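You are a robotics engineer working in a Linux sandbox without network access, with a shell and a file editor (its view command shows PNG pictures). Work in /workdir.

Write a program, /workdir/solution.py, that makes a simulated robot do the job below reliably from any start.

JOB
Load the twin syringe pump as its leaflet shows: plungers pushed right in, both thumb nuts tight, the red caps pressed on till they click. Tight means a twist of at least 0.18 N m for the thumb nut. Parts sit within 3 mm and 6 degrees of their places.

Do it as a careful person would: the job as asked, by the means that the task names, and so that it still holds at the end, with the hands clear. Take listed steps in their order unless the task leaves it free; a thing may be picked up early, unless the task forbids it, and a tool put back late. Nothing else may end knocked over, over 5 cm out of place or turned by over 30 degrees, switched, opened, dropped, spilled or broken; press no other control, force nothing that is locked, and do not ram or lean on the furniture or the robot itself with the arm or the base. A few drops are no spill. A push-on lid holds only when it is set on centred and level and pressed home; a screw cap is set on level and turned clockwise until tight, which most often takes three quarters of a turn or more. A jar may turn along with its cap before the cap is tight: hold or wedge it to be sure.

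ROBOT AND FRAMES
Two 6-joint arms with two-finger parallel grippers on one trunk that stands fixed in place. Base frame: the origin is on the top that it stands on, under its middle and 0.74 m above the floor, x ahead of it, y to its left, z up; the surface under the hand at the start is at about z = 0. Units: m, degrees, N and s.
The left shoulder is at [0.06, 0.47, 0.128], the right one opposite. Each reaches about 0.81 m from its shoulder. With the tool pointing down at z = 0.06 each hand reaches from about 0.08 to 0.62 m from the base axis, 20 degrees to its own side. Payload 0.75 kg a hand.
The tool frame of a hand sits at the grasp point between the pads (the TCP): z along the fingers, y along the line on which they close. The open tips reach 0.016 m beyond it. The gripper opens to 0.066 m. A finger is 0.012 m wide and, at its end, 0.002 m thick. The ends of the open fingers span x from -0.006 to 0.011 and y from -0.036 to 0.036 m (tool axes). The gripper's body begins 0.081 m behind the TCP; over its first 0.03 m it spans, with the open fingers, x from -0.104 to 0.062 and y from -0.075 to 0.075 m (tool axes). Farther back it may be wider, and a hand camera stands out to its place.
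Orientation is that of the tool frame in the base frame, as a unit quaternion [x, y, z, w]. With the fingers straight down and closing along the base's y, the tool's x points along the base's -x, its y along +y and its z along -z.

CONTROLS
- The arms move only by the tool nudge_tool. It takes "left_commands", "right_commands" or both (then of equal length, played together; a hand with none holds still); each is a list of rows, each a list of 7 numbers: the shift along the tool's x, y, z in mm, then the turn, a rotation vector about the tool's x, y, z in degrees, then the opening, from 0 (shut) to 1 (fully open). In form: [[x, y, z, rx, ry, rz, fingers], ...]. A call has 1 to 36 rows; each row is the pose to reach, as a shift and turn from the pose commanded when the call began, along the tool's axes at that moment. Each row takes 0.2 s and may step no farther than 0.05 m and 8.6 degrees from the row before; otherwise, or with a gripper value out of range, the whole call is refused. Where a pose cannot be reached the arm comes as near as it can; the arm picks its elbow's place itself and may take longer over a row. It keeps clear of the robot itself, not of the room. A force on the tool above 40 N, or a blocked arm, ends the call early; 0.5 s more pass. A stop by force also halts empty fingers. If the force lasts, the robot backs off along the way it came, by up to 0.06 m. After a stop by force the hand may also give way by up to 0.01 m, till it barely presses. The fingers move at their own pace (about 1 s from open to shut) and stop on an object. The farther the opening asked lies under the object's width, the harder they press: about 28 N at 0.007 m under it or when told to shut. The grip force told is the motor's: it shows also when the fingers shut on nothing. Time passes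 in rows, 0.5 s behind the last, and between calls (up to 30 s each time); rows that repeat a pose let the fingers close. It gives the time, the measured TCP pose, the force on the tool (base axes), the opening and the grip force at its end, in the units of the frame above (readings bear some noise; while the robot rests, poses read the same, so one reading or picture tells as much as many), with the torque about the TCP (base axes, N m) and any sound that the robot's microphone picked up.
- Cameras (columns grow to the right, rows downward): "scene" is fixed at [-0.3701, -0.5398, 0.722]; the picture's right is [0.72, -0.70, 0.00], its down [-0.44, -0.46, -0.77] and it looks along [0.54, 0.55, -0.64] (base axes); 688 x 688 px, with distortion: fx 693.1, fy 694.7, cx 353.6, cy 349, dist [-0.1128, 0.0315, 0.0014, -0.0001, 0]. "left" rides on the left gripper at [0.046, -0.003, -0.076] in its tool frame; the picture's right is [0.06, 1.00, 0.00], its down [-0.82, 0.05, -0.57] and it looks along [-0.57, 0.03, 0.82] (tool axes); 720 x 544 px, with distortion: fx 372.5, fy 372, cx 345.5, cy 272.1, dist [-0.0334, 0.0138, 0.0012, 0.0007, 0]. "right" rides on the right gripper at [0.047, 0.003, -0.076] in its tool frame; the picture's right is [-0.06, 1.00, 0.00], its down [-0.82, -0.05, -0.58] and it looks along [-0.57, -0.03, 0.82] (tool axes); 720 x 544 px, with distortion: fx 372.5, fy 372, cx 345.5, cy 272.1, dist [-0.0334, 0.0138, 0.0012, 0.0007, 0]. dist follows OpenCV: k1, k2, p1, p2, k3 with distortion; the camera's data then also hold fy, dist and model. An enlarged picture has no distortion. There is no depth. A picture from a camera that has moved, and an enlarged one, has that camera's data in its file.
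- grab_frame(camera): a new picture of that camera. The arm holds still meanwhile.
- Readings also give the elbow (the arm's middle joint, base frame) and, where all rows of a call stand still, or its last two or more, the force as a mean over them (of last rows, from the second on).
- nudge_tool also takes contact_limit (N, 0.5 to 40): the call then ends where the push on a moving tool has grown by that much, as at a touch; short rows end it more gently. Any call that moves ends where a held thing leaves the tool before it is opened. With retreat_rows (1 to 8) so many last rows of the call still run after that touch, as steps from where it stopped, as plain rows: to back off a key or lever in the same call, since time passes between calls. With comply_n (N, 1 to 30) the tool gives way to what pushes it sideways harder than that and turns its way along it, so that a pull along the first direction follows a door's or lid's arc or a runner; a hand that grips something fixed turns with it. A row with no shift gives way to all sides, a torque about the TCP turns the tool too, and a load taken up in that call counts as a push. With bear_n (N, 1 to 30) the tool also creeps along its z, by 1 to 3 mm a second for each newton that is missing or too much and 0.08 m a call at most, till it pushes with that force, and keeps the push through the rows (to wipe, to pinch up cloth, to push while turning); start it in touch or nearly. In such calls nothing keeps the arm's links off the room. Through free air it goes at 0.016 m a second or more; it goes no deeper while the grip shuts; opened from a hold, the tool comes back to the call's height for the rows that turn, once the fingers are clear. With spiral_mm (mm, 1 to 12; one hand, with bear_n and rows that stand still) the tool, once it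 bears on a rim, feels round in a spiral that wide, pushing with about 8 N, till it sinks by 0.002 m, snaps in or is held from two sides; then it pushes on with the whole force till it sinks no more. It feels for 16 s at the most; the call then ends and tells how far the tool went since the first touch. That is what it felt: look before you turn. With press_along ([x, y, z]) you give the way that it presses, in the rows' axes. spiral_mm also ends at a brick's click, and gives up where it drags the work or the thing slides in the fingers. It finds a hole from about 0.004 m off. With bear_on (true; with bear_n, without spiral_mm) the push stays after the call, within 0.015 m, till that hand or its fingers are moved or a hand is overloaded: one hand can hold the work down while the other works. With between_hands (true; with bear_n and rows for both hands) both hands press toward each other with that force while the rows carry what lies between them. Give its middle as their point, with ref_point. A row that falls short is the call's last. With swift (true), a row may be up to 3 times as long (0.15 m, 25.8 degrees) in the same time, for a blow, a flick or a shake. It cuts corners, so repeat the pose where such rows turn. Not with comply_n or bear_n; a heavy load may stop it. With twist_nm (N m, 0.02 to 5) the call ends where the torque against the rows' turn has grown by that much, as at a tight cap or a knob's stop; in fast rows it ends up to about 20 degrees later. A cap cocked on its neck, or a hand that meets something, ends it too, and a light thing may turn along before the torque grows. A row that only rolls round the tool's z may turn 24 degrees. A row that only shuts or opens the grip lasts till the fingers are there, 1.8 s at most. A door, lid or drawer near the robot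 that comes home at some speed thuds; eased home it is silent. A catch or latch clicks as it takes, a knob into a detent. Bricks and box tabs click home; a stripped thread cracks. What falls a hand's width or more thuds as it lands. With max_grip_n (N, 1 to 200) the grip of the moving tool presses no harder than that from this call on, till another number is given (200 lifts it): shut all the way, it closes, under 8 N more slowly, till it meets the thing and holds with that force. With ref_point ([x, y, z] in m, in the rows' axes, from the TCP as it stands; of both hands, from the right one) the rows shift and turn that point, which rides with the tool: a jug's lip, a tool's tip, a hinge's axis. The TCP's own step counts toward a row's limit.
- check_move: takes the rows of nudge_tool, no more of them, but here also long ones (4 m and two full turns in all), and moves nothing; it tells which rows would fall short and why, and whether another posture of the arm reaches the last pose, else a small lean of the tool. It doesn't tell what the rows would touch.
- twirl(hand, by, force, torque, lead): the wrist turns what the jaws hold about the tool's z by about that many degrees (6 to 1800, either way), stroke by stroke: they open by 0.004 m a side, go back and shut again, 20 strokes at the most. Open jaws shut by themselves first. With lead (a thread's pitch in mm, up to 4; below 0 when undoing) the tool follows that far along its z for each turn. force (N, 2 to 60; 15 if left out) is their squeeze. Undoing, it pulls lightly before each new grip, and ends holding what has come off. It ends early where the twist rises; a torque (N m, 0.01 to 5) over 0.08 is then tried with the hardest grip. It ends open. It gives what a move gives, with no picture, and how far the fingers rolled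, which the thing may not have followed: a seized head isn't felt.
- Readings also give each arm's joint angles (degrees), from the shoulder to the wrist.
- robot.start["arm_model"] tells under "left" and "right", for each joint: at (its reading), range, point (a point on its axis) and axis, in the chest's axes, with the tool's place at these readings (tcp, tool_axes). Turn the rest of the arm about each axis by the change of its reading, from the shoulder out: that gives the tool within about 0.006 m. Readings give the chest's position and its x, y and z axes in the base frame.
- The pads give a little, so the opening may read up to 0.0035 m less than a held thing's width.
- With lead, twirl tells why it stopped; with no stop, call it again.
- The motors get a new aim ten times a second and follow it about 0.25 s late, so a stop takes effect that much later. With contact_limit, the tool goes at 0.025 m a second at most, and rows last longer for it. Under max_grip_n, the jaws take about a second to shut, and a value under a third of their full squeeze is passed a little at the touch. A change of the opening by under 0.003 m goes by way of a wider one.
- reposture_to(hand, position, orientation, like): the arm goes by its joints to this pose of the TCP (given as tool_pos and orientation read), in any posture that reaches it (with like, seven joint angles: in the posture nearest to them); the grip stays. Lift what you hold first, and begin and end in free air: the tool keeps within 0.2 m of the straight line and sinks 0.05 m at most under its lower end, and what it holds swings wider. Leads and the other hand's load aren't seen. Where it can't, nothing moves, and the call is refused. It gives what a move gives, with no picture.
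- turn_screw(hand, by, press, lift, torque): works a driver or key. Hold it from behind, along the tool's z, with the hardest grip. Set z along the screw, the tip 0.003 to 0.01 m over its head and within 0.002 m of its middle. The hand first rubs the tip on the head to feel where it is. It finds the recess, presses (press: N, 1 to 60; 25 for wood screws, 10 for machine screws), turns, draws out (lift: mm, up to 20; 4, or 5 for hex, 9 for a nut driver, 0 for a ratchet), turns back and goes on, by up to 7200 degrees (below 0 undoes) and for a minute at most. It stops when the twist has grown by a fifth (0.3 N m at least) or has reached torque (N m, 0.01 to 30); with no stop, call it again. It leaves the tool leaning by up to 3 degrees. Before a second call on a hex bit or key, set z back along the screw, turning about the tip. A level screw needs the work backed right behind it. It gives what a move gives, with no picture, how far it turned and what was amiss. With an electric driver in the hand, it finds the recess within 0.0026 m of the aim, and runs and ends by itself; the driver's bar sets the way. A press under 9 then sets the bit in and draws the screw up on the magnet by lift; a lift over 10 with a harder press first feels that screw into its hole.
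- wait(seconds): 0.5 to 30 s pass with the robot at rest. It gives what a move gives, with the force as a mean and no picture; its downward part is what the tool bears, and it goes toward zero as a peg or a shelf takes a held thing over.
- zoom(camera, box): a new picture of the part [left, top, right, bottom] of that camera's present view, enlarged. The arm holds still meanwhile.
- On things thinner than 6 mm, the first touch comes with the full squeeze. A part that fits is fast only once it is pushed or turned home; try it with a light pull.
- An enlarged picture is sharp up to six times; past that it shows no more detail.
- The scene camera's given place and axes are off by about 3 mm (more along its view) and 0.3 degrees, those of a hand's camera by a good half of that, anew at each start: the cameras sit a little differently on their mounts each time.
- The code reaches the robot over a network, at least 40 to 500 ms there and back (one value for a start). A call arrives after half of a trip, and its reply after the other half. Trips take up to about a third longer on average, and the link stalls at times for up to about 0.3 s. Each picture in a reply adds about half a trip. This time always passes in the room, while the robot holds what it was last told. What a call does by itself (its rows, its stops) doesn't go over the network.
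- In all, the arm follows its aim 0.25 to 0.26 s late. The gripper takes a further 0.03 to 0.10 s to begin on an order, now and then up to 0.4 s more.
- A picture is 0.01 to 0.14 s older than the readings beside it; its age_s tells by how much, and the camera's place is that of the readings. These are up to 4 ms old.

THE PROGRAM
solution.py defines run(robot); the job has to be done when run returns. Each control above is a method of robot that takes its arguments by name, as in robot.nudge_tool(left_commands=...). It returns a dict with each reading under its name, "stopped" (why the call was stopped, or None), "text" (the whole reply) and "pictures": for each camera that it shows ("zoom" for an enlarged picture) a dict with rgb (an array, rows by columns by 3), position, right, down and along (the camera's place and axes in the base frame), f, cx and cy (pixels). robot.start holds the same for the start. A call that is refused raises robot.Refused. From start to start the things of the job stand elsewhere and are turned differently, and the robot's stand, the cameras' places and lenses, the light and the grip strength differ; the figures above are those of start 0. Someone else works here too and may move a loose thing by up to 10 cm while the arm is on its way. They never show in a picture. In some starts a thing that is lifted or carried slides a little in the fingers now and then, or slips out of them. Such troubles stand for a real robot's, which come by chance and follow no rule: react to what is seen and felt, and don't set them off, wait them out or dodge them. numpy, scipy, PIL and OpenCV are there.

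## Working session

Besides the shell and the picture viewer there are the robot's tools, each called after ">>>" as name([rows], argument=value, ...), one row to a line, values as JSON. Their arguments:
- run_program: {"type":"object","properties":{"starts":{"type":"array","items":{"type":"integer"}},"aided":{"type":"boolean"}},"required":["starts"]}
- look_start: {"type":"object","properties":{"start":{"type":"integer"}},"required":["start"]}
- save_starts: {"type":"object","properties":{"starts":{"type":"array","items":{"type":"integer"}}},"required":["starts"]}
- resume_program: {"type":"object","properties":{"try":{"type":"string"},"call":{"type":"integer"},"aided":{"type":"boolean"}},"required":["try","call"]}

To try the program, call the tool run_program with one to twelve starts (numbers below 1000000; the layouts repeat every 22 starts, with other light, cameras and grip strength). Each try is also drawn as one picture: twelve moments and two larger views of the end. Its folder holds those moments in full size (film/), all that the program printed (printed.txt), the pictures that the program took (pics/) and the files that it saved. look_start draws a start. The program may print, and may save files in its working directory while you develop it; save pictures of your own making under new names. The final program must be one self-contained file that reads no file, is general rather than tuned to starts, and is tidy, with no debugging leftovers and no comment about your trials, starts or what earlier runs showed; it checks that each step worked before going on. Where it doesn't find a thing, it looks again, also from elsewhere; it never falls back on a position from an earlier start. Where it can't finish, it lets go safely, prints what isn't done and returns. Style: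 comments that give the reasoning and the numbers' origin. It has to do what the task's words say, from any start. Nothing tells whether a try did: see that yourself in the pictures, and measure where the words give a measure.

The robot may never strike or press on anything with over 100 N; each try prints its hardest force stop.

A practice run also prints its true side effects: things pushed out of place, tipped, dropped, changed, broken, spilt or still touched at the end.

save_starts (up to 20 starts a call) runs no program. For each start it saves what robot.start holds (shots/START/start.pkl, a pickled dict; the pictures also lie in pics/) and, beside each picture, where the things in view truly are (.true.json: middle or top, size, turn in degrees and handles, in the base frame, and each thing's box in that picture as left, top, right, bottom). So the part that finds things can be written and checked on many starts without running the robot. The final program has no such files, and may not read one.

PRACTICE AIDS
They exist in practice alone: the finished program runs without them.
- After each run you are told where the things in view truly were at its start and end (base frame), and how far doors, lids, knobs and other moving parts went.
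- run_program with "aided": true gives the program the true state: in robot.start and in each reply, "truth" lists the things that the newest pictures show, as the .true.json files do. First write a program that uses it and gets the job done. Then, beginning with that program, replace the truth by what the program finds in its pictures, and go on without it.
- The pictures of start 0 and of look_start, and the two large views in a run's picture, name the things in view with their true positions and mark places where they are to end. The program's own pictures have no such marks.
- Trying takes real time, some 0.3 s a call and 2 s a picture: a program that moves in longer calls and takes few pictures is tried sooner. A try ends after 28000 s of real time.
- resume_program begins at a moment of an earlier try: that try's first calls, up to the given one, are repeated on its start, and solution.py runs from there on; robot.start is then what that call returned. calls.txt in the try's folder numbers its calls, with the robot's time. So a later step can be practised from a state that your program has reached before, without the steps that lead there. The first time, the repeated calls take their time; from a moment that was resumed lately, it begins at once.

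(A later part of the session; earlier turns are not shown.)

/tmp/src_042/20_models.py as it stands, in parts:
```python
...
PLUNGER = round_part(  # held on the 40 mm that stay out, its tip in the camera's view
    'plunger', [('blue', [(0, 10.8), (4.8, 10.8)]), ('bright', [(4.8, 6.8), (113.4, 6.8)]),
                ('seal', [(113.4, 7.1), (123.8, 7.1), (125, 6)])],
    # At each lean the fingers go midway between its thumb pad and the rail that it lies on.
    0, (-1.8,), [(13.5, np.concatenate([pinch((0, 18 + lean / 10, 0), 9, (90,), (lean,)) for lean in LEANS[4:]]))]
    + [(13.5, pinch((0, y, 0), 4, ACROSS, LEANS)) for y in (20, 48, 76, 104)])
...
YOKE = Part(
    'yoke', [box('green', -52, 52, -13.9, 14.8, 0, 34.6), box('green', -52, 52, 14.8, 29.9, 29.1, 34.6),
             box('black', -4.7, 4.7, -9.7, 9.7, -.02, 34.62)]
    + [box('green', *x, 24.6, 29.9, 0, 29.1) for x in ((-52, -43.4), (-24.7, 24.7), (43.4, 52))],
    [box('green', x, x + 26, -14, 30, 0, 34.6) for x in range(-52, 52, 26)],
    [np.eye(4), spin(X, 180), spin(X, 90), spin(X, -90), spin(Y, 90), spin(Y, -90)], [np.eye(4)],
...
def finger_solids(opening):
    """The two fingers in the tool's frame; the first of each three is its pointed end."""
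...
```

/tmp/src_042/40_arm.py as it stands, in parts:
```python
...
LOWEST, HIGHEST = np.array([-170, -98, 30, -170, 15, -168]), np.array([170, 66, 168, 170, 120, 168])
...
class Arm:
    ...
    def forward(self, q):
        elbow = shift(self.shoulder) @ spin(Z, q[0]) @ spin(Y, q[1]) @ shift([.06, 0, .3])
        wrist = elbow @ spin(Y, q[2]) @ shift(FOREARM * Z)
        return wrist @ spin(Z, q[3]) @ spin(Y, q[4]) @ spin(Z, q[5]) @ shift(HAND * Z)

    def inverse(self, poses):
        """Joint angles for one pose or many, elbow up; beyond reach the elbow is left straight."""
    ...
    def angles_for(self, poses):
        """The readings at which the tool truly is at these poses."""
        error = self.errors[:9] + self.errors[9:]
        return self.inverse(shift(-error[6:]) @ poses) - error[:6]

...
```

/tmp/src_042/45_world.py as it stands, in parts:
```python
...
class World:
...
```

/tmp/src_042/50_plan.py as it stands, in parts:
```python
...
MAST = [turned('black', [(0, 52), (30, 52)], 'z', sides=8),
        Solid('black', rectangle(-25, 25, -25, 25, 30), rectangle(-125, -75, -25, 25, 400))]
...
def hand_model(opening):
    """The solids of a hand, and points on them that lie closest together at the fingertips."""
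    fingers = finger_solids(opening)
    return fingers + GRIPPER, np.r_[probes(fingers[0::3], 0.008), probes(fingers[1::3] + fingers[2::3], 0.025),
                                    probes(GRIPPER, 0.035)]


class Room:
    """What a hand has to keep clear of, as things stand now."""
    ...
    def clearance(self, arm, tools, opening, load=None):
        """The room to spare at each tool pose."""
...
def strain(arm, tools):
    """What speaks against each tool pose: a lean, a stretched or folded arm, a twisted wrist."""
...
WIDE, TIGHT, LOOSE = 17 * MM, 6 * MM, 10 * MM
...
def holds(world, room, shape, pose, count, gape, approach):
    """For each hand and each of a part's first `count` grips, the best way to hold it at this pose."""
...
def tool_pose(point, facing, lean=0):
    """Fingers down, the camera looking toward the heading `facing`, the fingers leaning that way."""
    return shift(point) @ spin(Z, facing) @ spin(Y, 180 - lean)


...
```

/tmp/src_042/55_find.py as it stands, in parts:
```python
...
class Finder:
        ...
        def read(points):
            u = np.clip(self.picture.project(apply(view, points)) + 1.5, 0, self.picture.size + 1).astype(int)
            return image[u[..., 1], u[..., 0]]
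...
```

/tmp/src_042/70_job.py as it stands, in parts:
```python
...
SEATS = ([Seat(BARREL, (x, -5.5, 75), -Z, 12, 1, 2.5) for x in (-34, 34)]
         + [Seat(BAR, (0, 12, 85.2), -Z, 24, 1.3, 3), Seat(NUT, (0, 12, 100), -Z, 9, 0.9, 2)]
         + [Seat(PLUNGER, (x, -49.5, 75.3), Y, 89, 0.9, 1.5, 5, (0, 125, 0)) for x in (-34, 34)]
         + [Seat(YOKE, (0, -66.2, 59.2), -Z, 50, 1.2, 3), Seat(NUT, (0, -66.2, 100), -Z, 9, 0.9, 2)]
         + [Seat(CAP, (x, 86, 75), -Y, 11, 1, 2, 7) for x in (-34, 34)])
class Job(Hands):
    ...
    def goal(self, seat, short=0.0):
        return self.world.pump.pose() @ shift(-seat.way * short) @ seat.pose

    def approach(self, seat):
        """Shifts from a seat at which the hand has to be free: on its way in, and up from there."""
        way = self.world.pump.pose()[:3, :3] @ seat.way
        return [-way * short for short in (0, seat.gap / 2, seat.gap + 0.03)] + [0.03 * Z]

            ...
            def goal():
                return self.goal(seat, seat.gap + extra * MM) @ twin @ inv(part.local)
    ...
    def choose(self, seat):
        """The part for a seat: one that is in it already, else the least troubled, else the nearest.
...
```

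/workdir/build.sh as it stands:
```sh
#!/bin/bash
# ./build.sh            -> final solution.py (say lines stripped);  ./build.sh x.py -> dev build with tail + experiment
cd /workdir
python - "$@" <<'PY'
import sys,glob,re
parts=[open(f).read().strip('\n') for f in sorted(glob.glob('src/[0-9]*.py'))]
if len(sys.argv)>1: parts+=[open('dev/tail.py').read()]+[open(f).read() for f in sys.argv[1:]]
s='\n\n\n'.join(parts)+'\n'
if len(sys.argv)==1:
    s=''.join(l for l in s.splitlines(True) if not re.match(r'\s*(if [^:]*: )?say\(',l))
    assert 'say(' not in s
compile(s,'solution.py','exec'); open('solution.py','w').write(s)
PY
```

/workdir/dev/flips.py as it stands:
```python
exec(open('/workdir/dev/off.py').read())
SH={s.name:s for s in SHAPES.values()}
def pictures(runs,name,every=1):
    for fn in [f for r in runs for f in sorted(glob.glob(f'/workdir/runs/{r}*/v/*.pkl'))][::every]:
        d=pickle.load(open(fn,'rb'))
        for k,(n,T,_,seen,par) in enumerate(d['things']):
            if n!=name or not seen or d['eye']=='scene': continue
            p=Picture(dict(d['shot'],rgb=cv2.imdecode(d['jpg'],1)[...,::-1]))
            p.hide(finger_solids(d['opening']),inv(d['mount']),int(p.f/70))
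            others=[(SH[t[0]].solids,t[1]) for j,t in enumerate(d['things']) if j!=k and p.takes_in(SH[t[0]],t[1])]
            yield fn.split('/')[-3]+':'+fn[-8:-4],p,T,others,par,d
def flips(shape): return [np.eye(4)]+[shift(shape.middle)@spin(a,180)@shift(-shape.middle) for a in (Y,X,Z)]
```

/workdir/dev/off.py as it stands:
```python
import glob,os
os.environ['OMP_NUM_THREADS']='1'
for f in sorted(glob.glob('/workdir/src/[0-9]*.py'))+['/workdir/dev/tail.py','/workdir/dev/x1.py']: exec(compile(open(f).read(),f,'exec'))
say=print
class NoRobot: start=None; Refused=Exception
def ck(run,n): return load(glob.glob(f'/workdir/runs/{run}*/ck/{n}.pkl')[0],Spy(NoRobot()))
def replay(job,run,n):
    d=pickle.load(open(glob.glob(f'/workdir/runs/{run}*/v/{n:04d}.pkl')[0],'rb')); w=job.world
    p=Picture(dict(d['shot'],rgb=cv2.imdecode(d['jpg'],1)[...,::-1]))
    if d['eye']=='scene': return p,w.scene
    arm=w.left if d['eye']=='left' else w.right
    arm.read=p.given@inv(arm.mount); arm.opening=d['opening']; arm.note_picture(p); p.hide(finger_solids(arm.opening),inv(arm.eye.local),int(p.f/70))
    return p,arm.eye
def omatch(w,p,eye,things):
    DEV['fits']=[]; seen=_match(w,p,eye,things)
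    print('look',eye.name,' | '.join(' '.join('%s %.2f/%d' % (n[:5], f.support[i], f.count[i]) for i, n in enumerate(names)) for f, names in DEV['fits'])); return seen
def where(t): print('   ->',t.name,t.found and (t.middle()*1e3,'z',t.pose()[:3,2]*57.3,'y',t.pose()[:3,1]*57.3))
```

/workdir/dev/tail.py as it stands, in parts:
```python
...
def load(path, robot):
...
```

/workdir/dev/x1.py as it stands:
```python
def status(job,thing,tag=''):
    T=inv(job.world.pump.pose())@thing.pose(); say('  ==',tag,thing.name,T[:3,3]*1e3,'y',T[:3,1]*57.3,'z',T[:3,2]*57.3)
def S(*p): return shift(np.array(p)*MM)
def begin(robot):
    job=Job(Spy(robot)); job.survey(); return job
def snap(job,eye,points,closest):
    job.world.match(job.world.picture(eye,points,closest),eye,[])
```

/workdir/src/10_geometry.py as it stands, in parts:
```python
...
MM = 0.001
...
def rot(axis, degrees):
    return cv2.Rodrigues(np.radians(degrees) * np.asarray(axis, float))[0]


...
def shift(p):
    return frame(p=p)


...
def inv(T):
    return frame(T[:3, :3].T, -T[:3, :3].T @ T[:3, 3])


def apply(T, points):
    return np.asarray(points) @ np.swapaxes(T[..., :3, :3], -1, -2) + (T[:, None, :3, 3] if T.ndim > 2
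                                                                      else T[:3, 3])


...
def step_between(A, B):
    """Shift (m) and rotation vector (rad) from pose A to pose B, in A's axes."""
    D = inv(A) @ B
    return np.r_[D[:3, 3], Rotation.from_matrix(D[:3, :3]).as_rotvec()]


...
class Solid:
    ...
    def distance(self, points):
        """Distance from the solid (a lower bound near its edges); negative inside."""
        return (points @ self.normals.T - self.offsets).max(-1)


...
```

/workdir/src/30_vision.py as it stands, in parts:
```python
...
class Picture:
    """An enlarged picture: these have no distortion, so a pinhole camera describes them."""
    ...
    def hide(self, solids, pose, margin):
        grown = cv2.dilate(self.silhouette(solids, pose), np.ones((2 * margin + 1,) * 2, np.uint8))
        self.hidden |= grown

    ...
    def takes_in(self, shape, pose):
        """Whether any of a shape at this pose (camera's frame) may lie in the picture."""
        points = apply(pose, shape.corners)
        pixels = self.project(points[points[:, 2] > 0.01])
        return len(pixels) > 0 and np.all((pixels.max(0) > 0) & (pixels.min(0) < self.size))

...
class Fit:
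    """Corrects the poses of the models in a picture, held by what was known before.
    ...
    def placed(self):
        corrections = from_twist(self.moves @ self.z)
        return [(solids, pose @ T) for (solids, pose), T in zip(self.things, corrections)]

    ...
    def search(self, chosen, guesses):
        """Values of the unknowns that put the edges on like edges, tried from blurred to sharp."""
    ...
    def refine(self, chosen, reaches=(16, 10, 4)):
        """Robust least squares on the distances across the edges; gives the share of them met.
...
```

View /tmp/a.png

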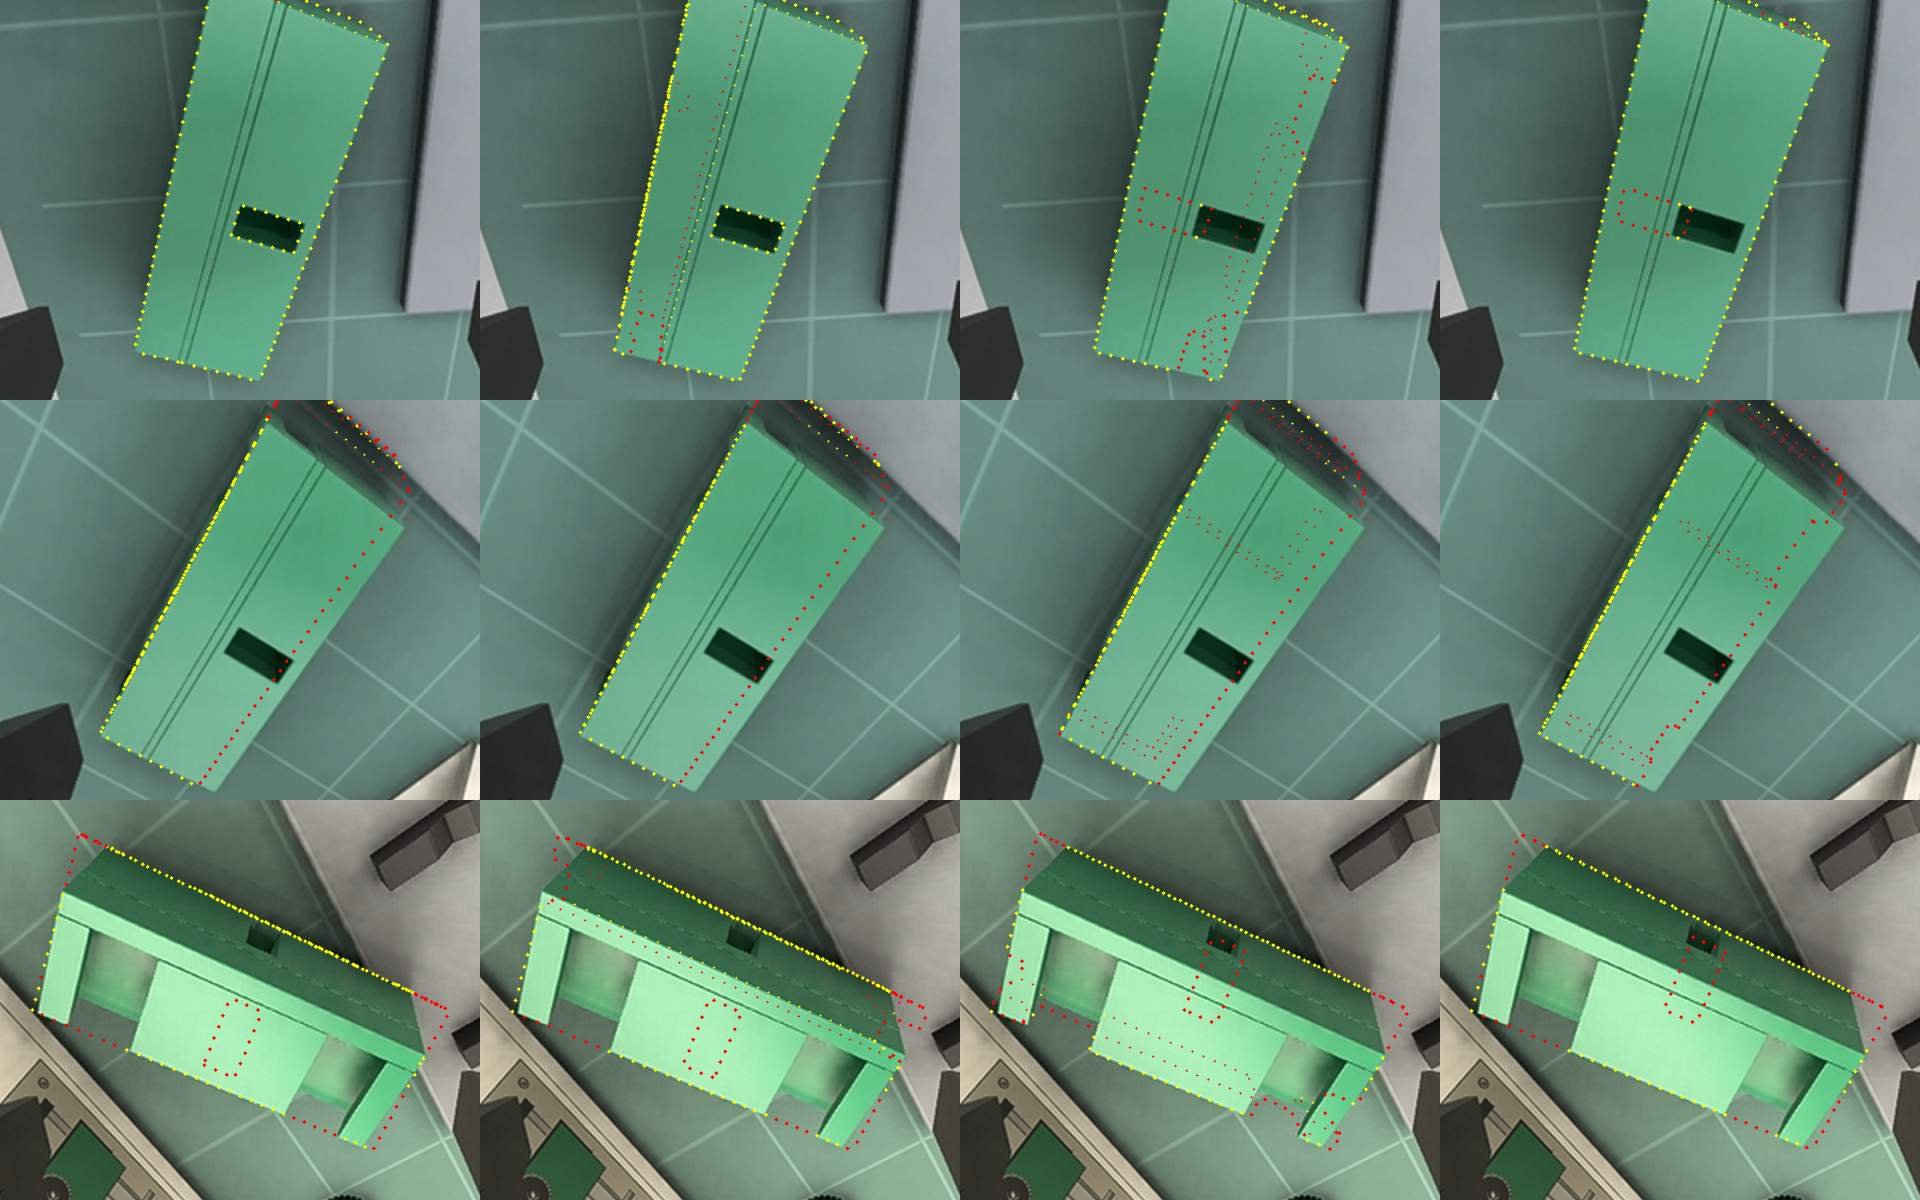

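```bash
cd /workdir/dev; cat > /tmp/t17.py <<'EOF'
exec(open('/workdir/dev/flips.py').read())
new=cdist; old=lambda u,v:1e3*(1-np.eye(len(u)))
R=collections.defaultdict(list)
for fn in sorted(glob.glob('/workdir/runs/04[12]*/v/*.pkl'))[::5]:
    d=pickle.load(open(fn,'rb'))
    th=[t for t in d['things']]
    p=Picture(dict(d['shot'],rgb=cv2.imdecode(d['jpg'],1)[...,::-1]))
    if d['eye']!='scene': p.hide(finger_solids(d['opening']),inv(d['mount']),int(p.f/70))
    th=[t for t in th if p.takes_in(SH[t[0]],t[1])]; ch=[i for i,t in enumerate(th) if t[3]]
    if not ch: continue
    res=[]
    for cdist in (old,new):
        f=Fit(p,[(SH[t[0]].solids,t[1]) for t in th],np.zeros((len(th),6,1))); f.refine(ch,(4,)); res.append((f.support,f.count))
    for i in ch: R[th[i][0],d['eye']=='scene'].append((res[0][0][i],res[1][0][i],res[0][1][i],res[1][1][i]))
np.set_printoptions(precision=2)
for k,v in R.items():
    v=np.array(v); print(k,len(v),'support 2/10/50 old',np.percentile(v[:,0],[2,10,50]),'new',np.percentile(v[:,1],[2,10,50]),'count ratio',np.percentile(v[:,3]/(v[:,2]+1e-9),[2,50]),'mincount',v[:,2].min().round(),v[:,3].min().round())
EOF
python /tmp/t17.py; cat > /tmp/t18.py <<'EOF'
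exec(open('/workdir/dev/off.py').read())
np.set_printoptions(precision=1, suppress=True, linewidth=200)
job=ck('042_start47',581); w=job.world; arm=w.right; part=arm.load; seat=SEATS[6]; room=Room(w,part)
T=job.goal(seat)@inv(part.local); print('q',arm.angles_for(T),'strain',strain(arm,T[None]),[room.clearance(arm,(shift(o)@T)[None],arm.width+.002)*1e3 for o in job.approach(seat)], T[:3,2],T[:3,0])
T=job.goal(seat)@YOKE.grips[16]; print('q',arm.angles_for(T),'strain',strain(arm,T[None]),[room.clearance(arm,(shift(o)@T)[None],arm.width+.01)*1e3 for o in job.approach(seat)], T[:3,2],T[:3,0])
job=ck('042_start53',422); w=job.world; seat=SEATS[4]; part=job.choose(seat); room=Room(w,part)
for h in holds(w,room,PLUNGER,job.goal(seat),PLUNGER.seating,LOOSE,job.approach(seat)):
    T=job.goal(seat)@h.twin@PLUNGER.grips[h.grip]
    print(h.arm.name,h.grip,'%.1f'%h.cost,'strain',strain(h.arm,T[None]),'q',h.arm.angles_for(T),np.array([room.clearance(h.arm,(shift(o)@T)[None],h.opening)[0]*1e3 for o in job.approach(seat)]))
EOF
python /tmp/t18.py
```

```text
('pump', False) 324 support 2/10/50 old [0.71 0.76 0.89] new [0.72 0.77 0.9 ] count ratio [0.66 0.88] mincount 9.0 8.0
('board', False) 344 support 2/10/50 old [0.55 0.67 0.84] new [0.58 0.68 0.84] count ratio [0.51 0.86] mincount 8.0 5.0
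('cap', False) 86 support 2/10/50 old [0.05 0.86 0.92] new [0.05 0.84 0.91] count ratio [0.66 0.77] mincount 14.0 8.0
('barrel', False) 112 support 2/10/50 old [0.69 0.72 0.84] new [0.71 0.74 0.82] count ratio [0.61 0.75] mincount 38.0 24.0
('clamp bar', False) 53 support 2/10/50 old [0.86 0.93 0.97] new [0.87 0.93 0.96] count ratio [0.71 0.82] mincount 67.0 56.0
('thumb nut', False) 130 support 2/10/50 old [0.63 0.72 0.81] new [0.62 0.72 0.81] count ratio [0.87 0.92] mincount 30.0 29.0
('plunger', False) 75 support 2/10/50 old [0.72 0.79 0.85] new [0.74 0.81 0.86] count ratio [0.75 0.8 ] mincount 30.0 27.0
('yoke', False) 39 support 2/10/50 old [0.49 0.79 0.92] new [0.53 0.8  0.93] count ratio [0.78 0.86] mincount 106.0 88.0
('pump', True) 10 support 2/10/50 old [0.77 0.77 0.8 ] new [0.74 0.74 0.8 ] count ratio [0.67 0.75] mincount 111.0 87.0
('board', True) 10 support 2/10/50 old [0.59 0.61 0.74] new [0.59 0.6  0.76] count ratio [0.48 0.7 ] mincount 223.0 143.0
q [  76.9   41.5   51.4    3.6   87.1 -105. ] strain [1.2] [array([6.1]), array([12.3]), array([24.]), array([12.3])] [ 0. -0. -1.] [1. 0. 0.]
q [  76.9   41.1   52.3    3.8   86.3 -105.1] strain [1.2] [array([9.8]), array([16.]), array([24.]), array([16.])] [ 0.  0. -1.] [1. 0. 0.]
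left 0 2.7 strain [1.6] q [ -75.3    5.   111.4   -4.8   54.2 -160.4] [ 4.8 -0.  24.  15.9]
left 1 2.4 strain [1.6] q [ -76.6   10.6  103.2   -1.7   66.5 -163.3] [ 9.4  0.3 21.5 17.3]
right 1 8.8 strain [8.8] q [ 89.5  51.   39.2 -26.   91.5  -2. ] [ 8.3  3.6 21.5 19. ]
right 2 1.3 strain [0.5] q [81.8 41.8 54.2 -4.2 76.6 -9.8] [ 6.1  0.3 22.6 16. ]
right 3 1.7 strain [0.6] q [ 81.2  34.   69.6  -1.8  59.1 -11.8] [ 1.5  0.6 22.7 14.8]
right 4 3.7 strain [3.3] q [ 84.3  27.7  83.8 -13.9  40.1  -5. ] [ 1.5  5.8 21.5 14.7]
right 5 12.2 strain [12.] q [ 86.9  24.3  95.1 -39.4  23.8  14.8] [ 2.   4.2 20.5 13.7]
right 6 39.3 strain [39.] q [  91.2   25.   104.8 -109.7   26.3   72.3] [ 3.9  1.9 18.2 13.8]
```

```bash
cd /workdir; cat > dev/x8.py <<'EOF'
def run(robot):
    w=World(robot); rng=np.random.default_rng(2); out=[]
    while len(out)<500:
        arm=w.right if len(out)%2 else w.left; sg=-1 if arm is w.right else 1
        phi=sg*rng.uniform(-40,100); z=rng.choice([rng.uniform(.015,.04),rng.uniform(.015,.11),rng.uniform(.01,.33)]); lr=rng.choice([0,rng.uniform(-45,45)]); face=rng.uniform(-180,180)
        poses=np.array([tool_pose(rot(Z,phi)@[r,0,z],face,lr) for r in np.linspace(.2,.035,34)])
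        q=arm.inverse(poses)
        if not np.all((q>LOWEST)&(q<HIGHEST)): continue
        mid=arm.forward((q[0]+arm.angles)/2)
        mid[2,3]=max(mid[2,3],.2); mid[0,3]=max(mid[0,3],.25)
        steps=[step_between(arm.read,p) for p in [mid,*poses]]
        rows=[[*map(float,np.r_[s[:3]/MM,np.degrees(s[3:]),.65])] for s in steps]
        try: t=robot.check_move(**{arm.name+'_commands':rows})['text']
        except robot.Refused as e: t='REFUSED '+str(e)
        out.append(dict(arm=arm.name,par=(phi,z,lr,face),poses=poses,q=q,text=t))
        if len(out)<6: print(out[-1]['par'],t)
    pickle.dump(out,open('probe.pkl','wb'))
EOF
./build.sh dev/x8.py
```

```text
(no output)
```

>>> run_program(starts=[53], aided=true)

```text
start 53: the program ran to its end; ended at 38 s after 500 calls; force stops 0; side effects: none; picture: runs/043_start53/film.png
truly, at the start (base frame, m): syringe pump middle [0.18, 0.12, 0.056], turned -90.0 degrees; syringe barrel middle [0.08, -0.114, 0.029], turned -94.0 degrees; plunger middle [0.185, -0.117, 0.029], turned -86.0 degrees; syringe barrel middle [0.13, -0.114, 0.029], turned -93.0 degrees; plunger middle [0.235, -0.117, 0.029], turned -65.0 degrees; clamp bar middle [-0.017, -0.298, 0.005], turned 170.0 degrees; pusher yoke middle [0.297, -0.217, 0.022], turned -8.0 degrees; tip cap middle [0.08, -0.225, 0.029], turned 0.0 degrees; thumb nut middle [0.185, -0.225, 0.017], turned 90.0 degrees; tip cap middle [0.125, -0.225, 0.029], turned 0.0 degrees; thumb nut middle [0.313, -0.307, 0.007], turned -123.0 degrees; blue collection tube middle [0.311, -0.552, 0.043], turned -90.0 degrees; yellow collection tube middle [0.267, -0.552, 0.043], turned -90.0 degrees; red collection tube middle [0.355, -0.552, 0.043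], turned -90.0 degrees; green collection tube middle [0.399, -0.552, 0.043], turned -90.0 degrees; parts board middle [0.16, -0.205, 0.013], turned -90.0 degrees
truly, at the end (base frame, m): syringe pump middle [0.18, 0.12, 0.056], turned -90.0 degrees; syringe barrel middle [0.08, -0.114, 0.029], turned -94.0 degrees; plunger middle [0.185, -0.117, 0.029], turned -86.0 degrees; syringe barrel middle [0.13, -0.114, 0.029], turned -93.0 degrees; plunger middle [0.235, -0.117, 0.029], turned -65.0 degrees; clamp bar middle [-0.017, -0.298, 0.005], turned 170.0 degrees; pusher yoke middle [0.297, -0.217, 0.022], turned -8.0 degrees; tip cap middle [0.08, -0.225, 0.029], turned 0.0 degrees; thumb nut middle [0.185, -0.225, 0.017], turned 90.0 degrees; tip cap middle [0.125, -0.225, 0.029], turned 0.0 degrees; thumb nut middle [0.313, -0.307, 0.007], turned -123.0 degrees; blue collection tube middle [0.311, -0.552, 0.043], turned -90.0 degrees; yellow collection tube middle [0.267, -0.552, 0.043], turned -90.0 degrees; red collection tube middle [0.355, -0.552, 0.043], turned -90.0 degrees; green collection tube middle [0.399, -0.552, 0.043], turned -90.0 degrees; parts board middle [0.16, -0.205, 0.013], turned -90.0 degrees
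(-3.374301205095705, np.float64(0.09235144535645663), np.float64(20.570447413061515), -112.35561358802276) left hand would fall short: row 29, 30, 31, 32, 33, 34, 35 (row 29: the arm would meet the robot's body; short by 0.005 m and 0.0 degrees; no clear posture reaches the last pose from here)
(32.27947217337045, np.float64(0.02187423419765095), np.float64(0.0), 60.947027486827295) right hand would fall short: row 28, 29, 30, 31, 32, 33, 34, 35 (row 28: the arm would meet the robot's body; short by 0.006 m and 0.0 degrees; no clear posture reaches the last pose from here)
(19.189854257817892, np.float64(0.10690641548689928), np.float64(0.0), -55.454160394176085) left hand would fall short: row 30, 31, 32, 33, 34, 35 (row 30: the arm would meet the robot's body; short by 0.007 m and 0.0 degrees; no clear posture reaches the last pose from here)
(-31.549236299740784, np.float64(0.1118069121969198), np.float64(-2.618110312581827), 69.75318319280282) right hand would fall short: row 30, 31, 32, 33, 34, 35 (row 30: the arm would meet the robot's body; short by 0.005 m and 0.0 degrees; no clear posture reaches the last pose from here)
(16.915935674575103, np.float64(0.027914454853124916), np.float64(0.0), 40.93809782493139) left hand would fall short: row 29, 30, 31, 32, 33, 34, 35 (row 29: the arm would meet the robot's body; short by 0.008 m and 0.0 degrees; no clear posture reaches the last pose from here)
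```

```bash
cd /workdir; ./build.sh; cd dev; cat > /tmp/t19.py <<'EOF'
exec(open('/workdir/dev/off.py').read())
np.set_printoptions(precision=1, suppress=True, linewidth=200)
P=pickle.load(open('/workdir/runs/043_start53/probe.pkl','rb'))
job=ck('042_start53',581); w=job.world
for a in w.arms: a.errors[:]=0
room=Room(w); room.placed=room.placed[:1]; room.corners=np.concatenate([s.corners for s in MAST])
L=[]; why=collections.Counter()
for d in P:
    m=re.search(r'\(row (\d+): ([^;]*);',d['text'])
    why[m[2] if m else d['text'][:50]]+=1
    if m and "robot's body" in m[2] and int(m[1])>3:
        T=d['poses'][int(m[1])-2]; arm=w.left if d['arm']=='left' else w.right
        solids,pts=hand_model(.043); W=apply(T,pts)
        dist=np.min([s.distance(W) for s in MAST],0); k=dist.argmin()
        up=shift(.2*Z); room.placed=[(MAST,up)]; room.corners=apply(up,np.concatenate([s.corners for s in MAST]))
        L.append((room.clearance(arm,(up@T)[None],.043)[0]*1e3,dist[k]*1e3,*W[k]*1e3,*pts[k]*1e3,*d['par'],T))
print(why); L.sort(key=lambda r:-r[0]); A=np.array([r[:-1] for r in L]); print(len(A),np.percentile(A[:,0],[0,10,25,50,75,90,97,100]))
print(A[:25]); print(A[::20])
pickle.dump([r[-1] for r in L],open('/tmp/lim.pkl','wb'))
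EOF
python /tmp/t19.py
```

```text
Counter({"the arm would meet the robot's body": 350, 'joint 6 at its end (1 is at the shoulder)': 109, 'every row is in reach': 41})
348 [-28.5 -23.5 -18.1 -11.8  -4.7   2.5   7.5  15.1]
[[  15.1   15.1   25.3   -1.8   86.9    8.   -22.9   16.    18.6    0.1  -42.3  -15.2]
 [  14.2   14.2   44.3   37.4   44.2   -2.   -22.9   16.    49.     0.1  -38.8    0.8]
 [  11.4   11.4   36.6  -47.4   41.4   10.6   28.2    3.3  -51.2    0.   -32.4   20.1]
 [  11.2   11.2   21.2   36.2   85.5    9.3  -25.6    9.7   53.7    0.1  -28.2  -18.5]
 [  10.1   10.1   57.8    3.5   40.1   -2.   -22.9   16.    18.2    0.1  -34.   -16.5]
 [   8.7    9.1   18.2  -54.2   14.9    8.    22.9   16.   -73.6    0.   -36.3  -22.9]
 [   8.6    9.8   49.3   32.3   36.    14.5  -35.9  -15.7   35.6    0.   -29.   -42.5]
 [   8.4   11.2   10.6  -36.2   80.6   22.    61.4  -38.   -97.7    0.   -44.9  -11.5]
 [   7.9    7.9   26.6   49.6   36.9    9.3  -25.6    9.7   61.7    0.   -33.    -1.6]
 [   7.8   13.1   38.1  -50.4   42.    11.9   30.8   -3.   -48.9    0.   -23.2   31.5]
 [   7.7    9.3   60.6    3.5   38.2    7.9  -38.6  -22.   -21.6    0.    37.1 -120.9]
 [   7.4    7.9    0.1  -60.5   22.8   10.6   28.2    3.3  -94.7    0.   -33.9  -35.1]
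 [   7.3   11.4   62.     5.6   39.8  -13.4  -35.9  -15.7   10.2    0.    -0.7  -92.3]
 [   6.9    6.9   50.9   13.5   36.9    3.    21.3   16.     0.     0.   -25.9   30.2]
 [   6.4    6.4    8.8   -0.9  114.4    8.    22.9   16.   -35.8    0.1  -33.6   10.9]
 [   6.2   11.9    0.9  -28.2  164.5  -42.    77.   -75.    18.5    0.1   21.3  137.6]
 [   6.1    7.3    7.9  -56.6   37.3  -13.4   35.9  -15.7  -62.9    0.    26.5   66.1]
 [   5.7    5.7  -16.9   51.1   26.8   -2.   -22.9   16.    94.7    0.    42.1  -52.6]
 [   5.3    5.3    6.4  -55.1   34.3    8.    22.9   16.   -93.5    0.   -29.3  -57.5]
 [   5.1   10.9   19.2   11.2   93.2   14.   -77.   -75.    19.9    0.     0.   -62.7]
 [   4.7   10.7  -10.2   35.7  201.    68.   -22.   -84.    44.4    0.1  -12.2  -17.6]
 [   4.5    8.6   14.5   33.6   90.9    9.3  -25.6    9.7   68.6    0.1  -23.9    7. ]
 [   4.3    9.9   -2.    13.3  167.7   42.    77.   -75.   -21.4    0.1  -23.2   53.2]
 [   3.9    9.5   18.5  -29.4   90.3  -14.   -77.   -75.   -14.7    0.     0.   -97.4]
 [   3.8    9.5   14.9    7.6  103.5   14.    77.   -75.    24.8    0.     0.   104.1]]
[[  15.1   15.1   25.3   -1.8   86.9    8.   -22.9   16.    18.6    0.1  -42.3  -15.2]
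 [   4.7   10.7  -10.2   35.7  201.    68.   -22.   -84.    44.4    0.1  -12.2  -17.6]
 [   2.     6.2    7.5  -31.2  112.7   22.    61.4  -38.   -53.     0.1  -40.9   56.6]
 [  -2.1    3.2   16.9  -28.2   68.2  -10.    61.4  -38.   -54.1    0.    -1.1   48.5]
 [  -4.2    1.5    5.9   22.4  106.4   14.   -77.   -75.    26.8    0.     9.9  -56.3]
 [  -5.4    0.6  -10.    25.6  147.9   14.   -77.  -111.    65.7    0.     0.   -28.5]
 [  -7.1   -1.1   -5.2  -16.   137.5 -108.    32.   -85.     5.     0.1    0.   176.4]
 [  -9.4   -3.4  -46.8   21.6  175.5 -108.    32.  -150.    46.6    0.     0.  -175.6]
 [ -10.8   -4.8  -10.1    1.8  141.5 -108.     0.   -85.     3.2    0.    23.6 -178.9]
 [ -12.3   -6.3  -21.5  -18.7  165.8   42.    77.   -93.   -42.9    0.1    0.    37.4]
 [ -13.4   -7.8  -29.1   17.2  181.9  -14.   -77.   -75.    74.6    0.1    0.   -50.4]
 [ -14.7  -10.    -4.8   -2.3  102.2   68.    22.   -63.   -50.9    0.     0.   -28.8]
 [ -16.4  -11.7  -16.5   -3.6  138.7   68.   -22.   -63.    -1.7    0.1    0.   -16.3]
 [ -18.   -12.   -57.2  -13.   285.3 -108.     0.   -85.   -53.4    0.2    0.   156.4]
 [ -19.7  -13.7  -29.6   11.3  123.6  -82.    32.   -85.    55.4    0.     0.  -166.4]
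 [ -22.2  -16.2  -23.     8.8  124.6  -82.    32.   -85.    28.7    0.     0.   175.1]
 [ -24.   -18.   -75.2   -7.   329.6 -108.   -32.   -85.   -96.2    0.2    0.   141.3]
 [ -26.8  -14.7  -45.3   10.3  212.6   68.   -22.   -84.   -15.     0.2   35.4  -26. ]]
```

```bash
cd /workdir; ls; wc -l src/*
```

```text
build.sh
dev
pics
runs
shots
solution.py
src
start0
   165 src/10_geometry.py
   193 src/20_models.py
   292 src/30_vision.py
    86 src/35_belief.py
   288 src/40_arm.py
   161 src/45_world.py
   322 src/50_plan.py
   190 src/55_find.py
   254 src/60_task.py
   264 src/70_job.py
  2215 total
```

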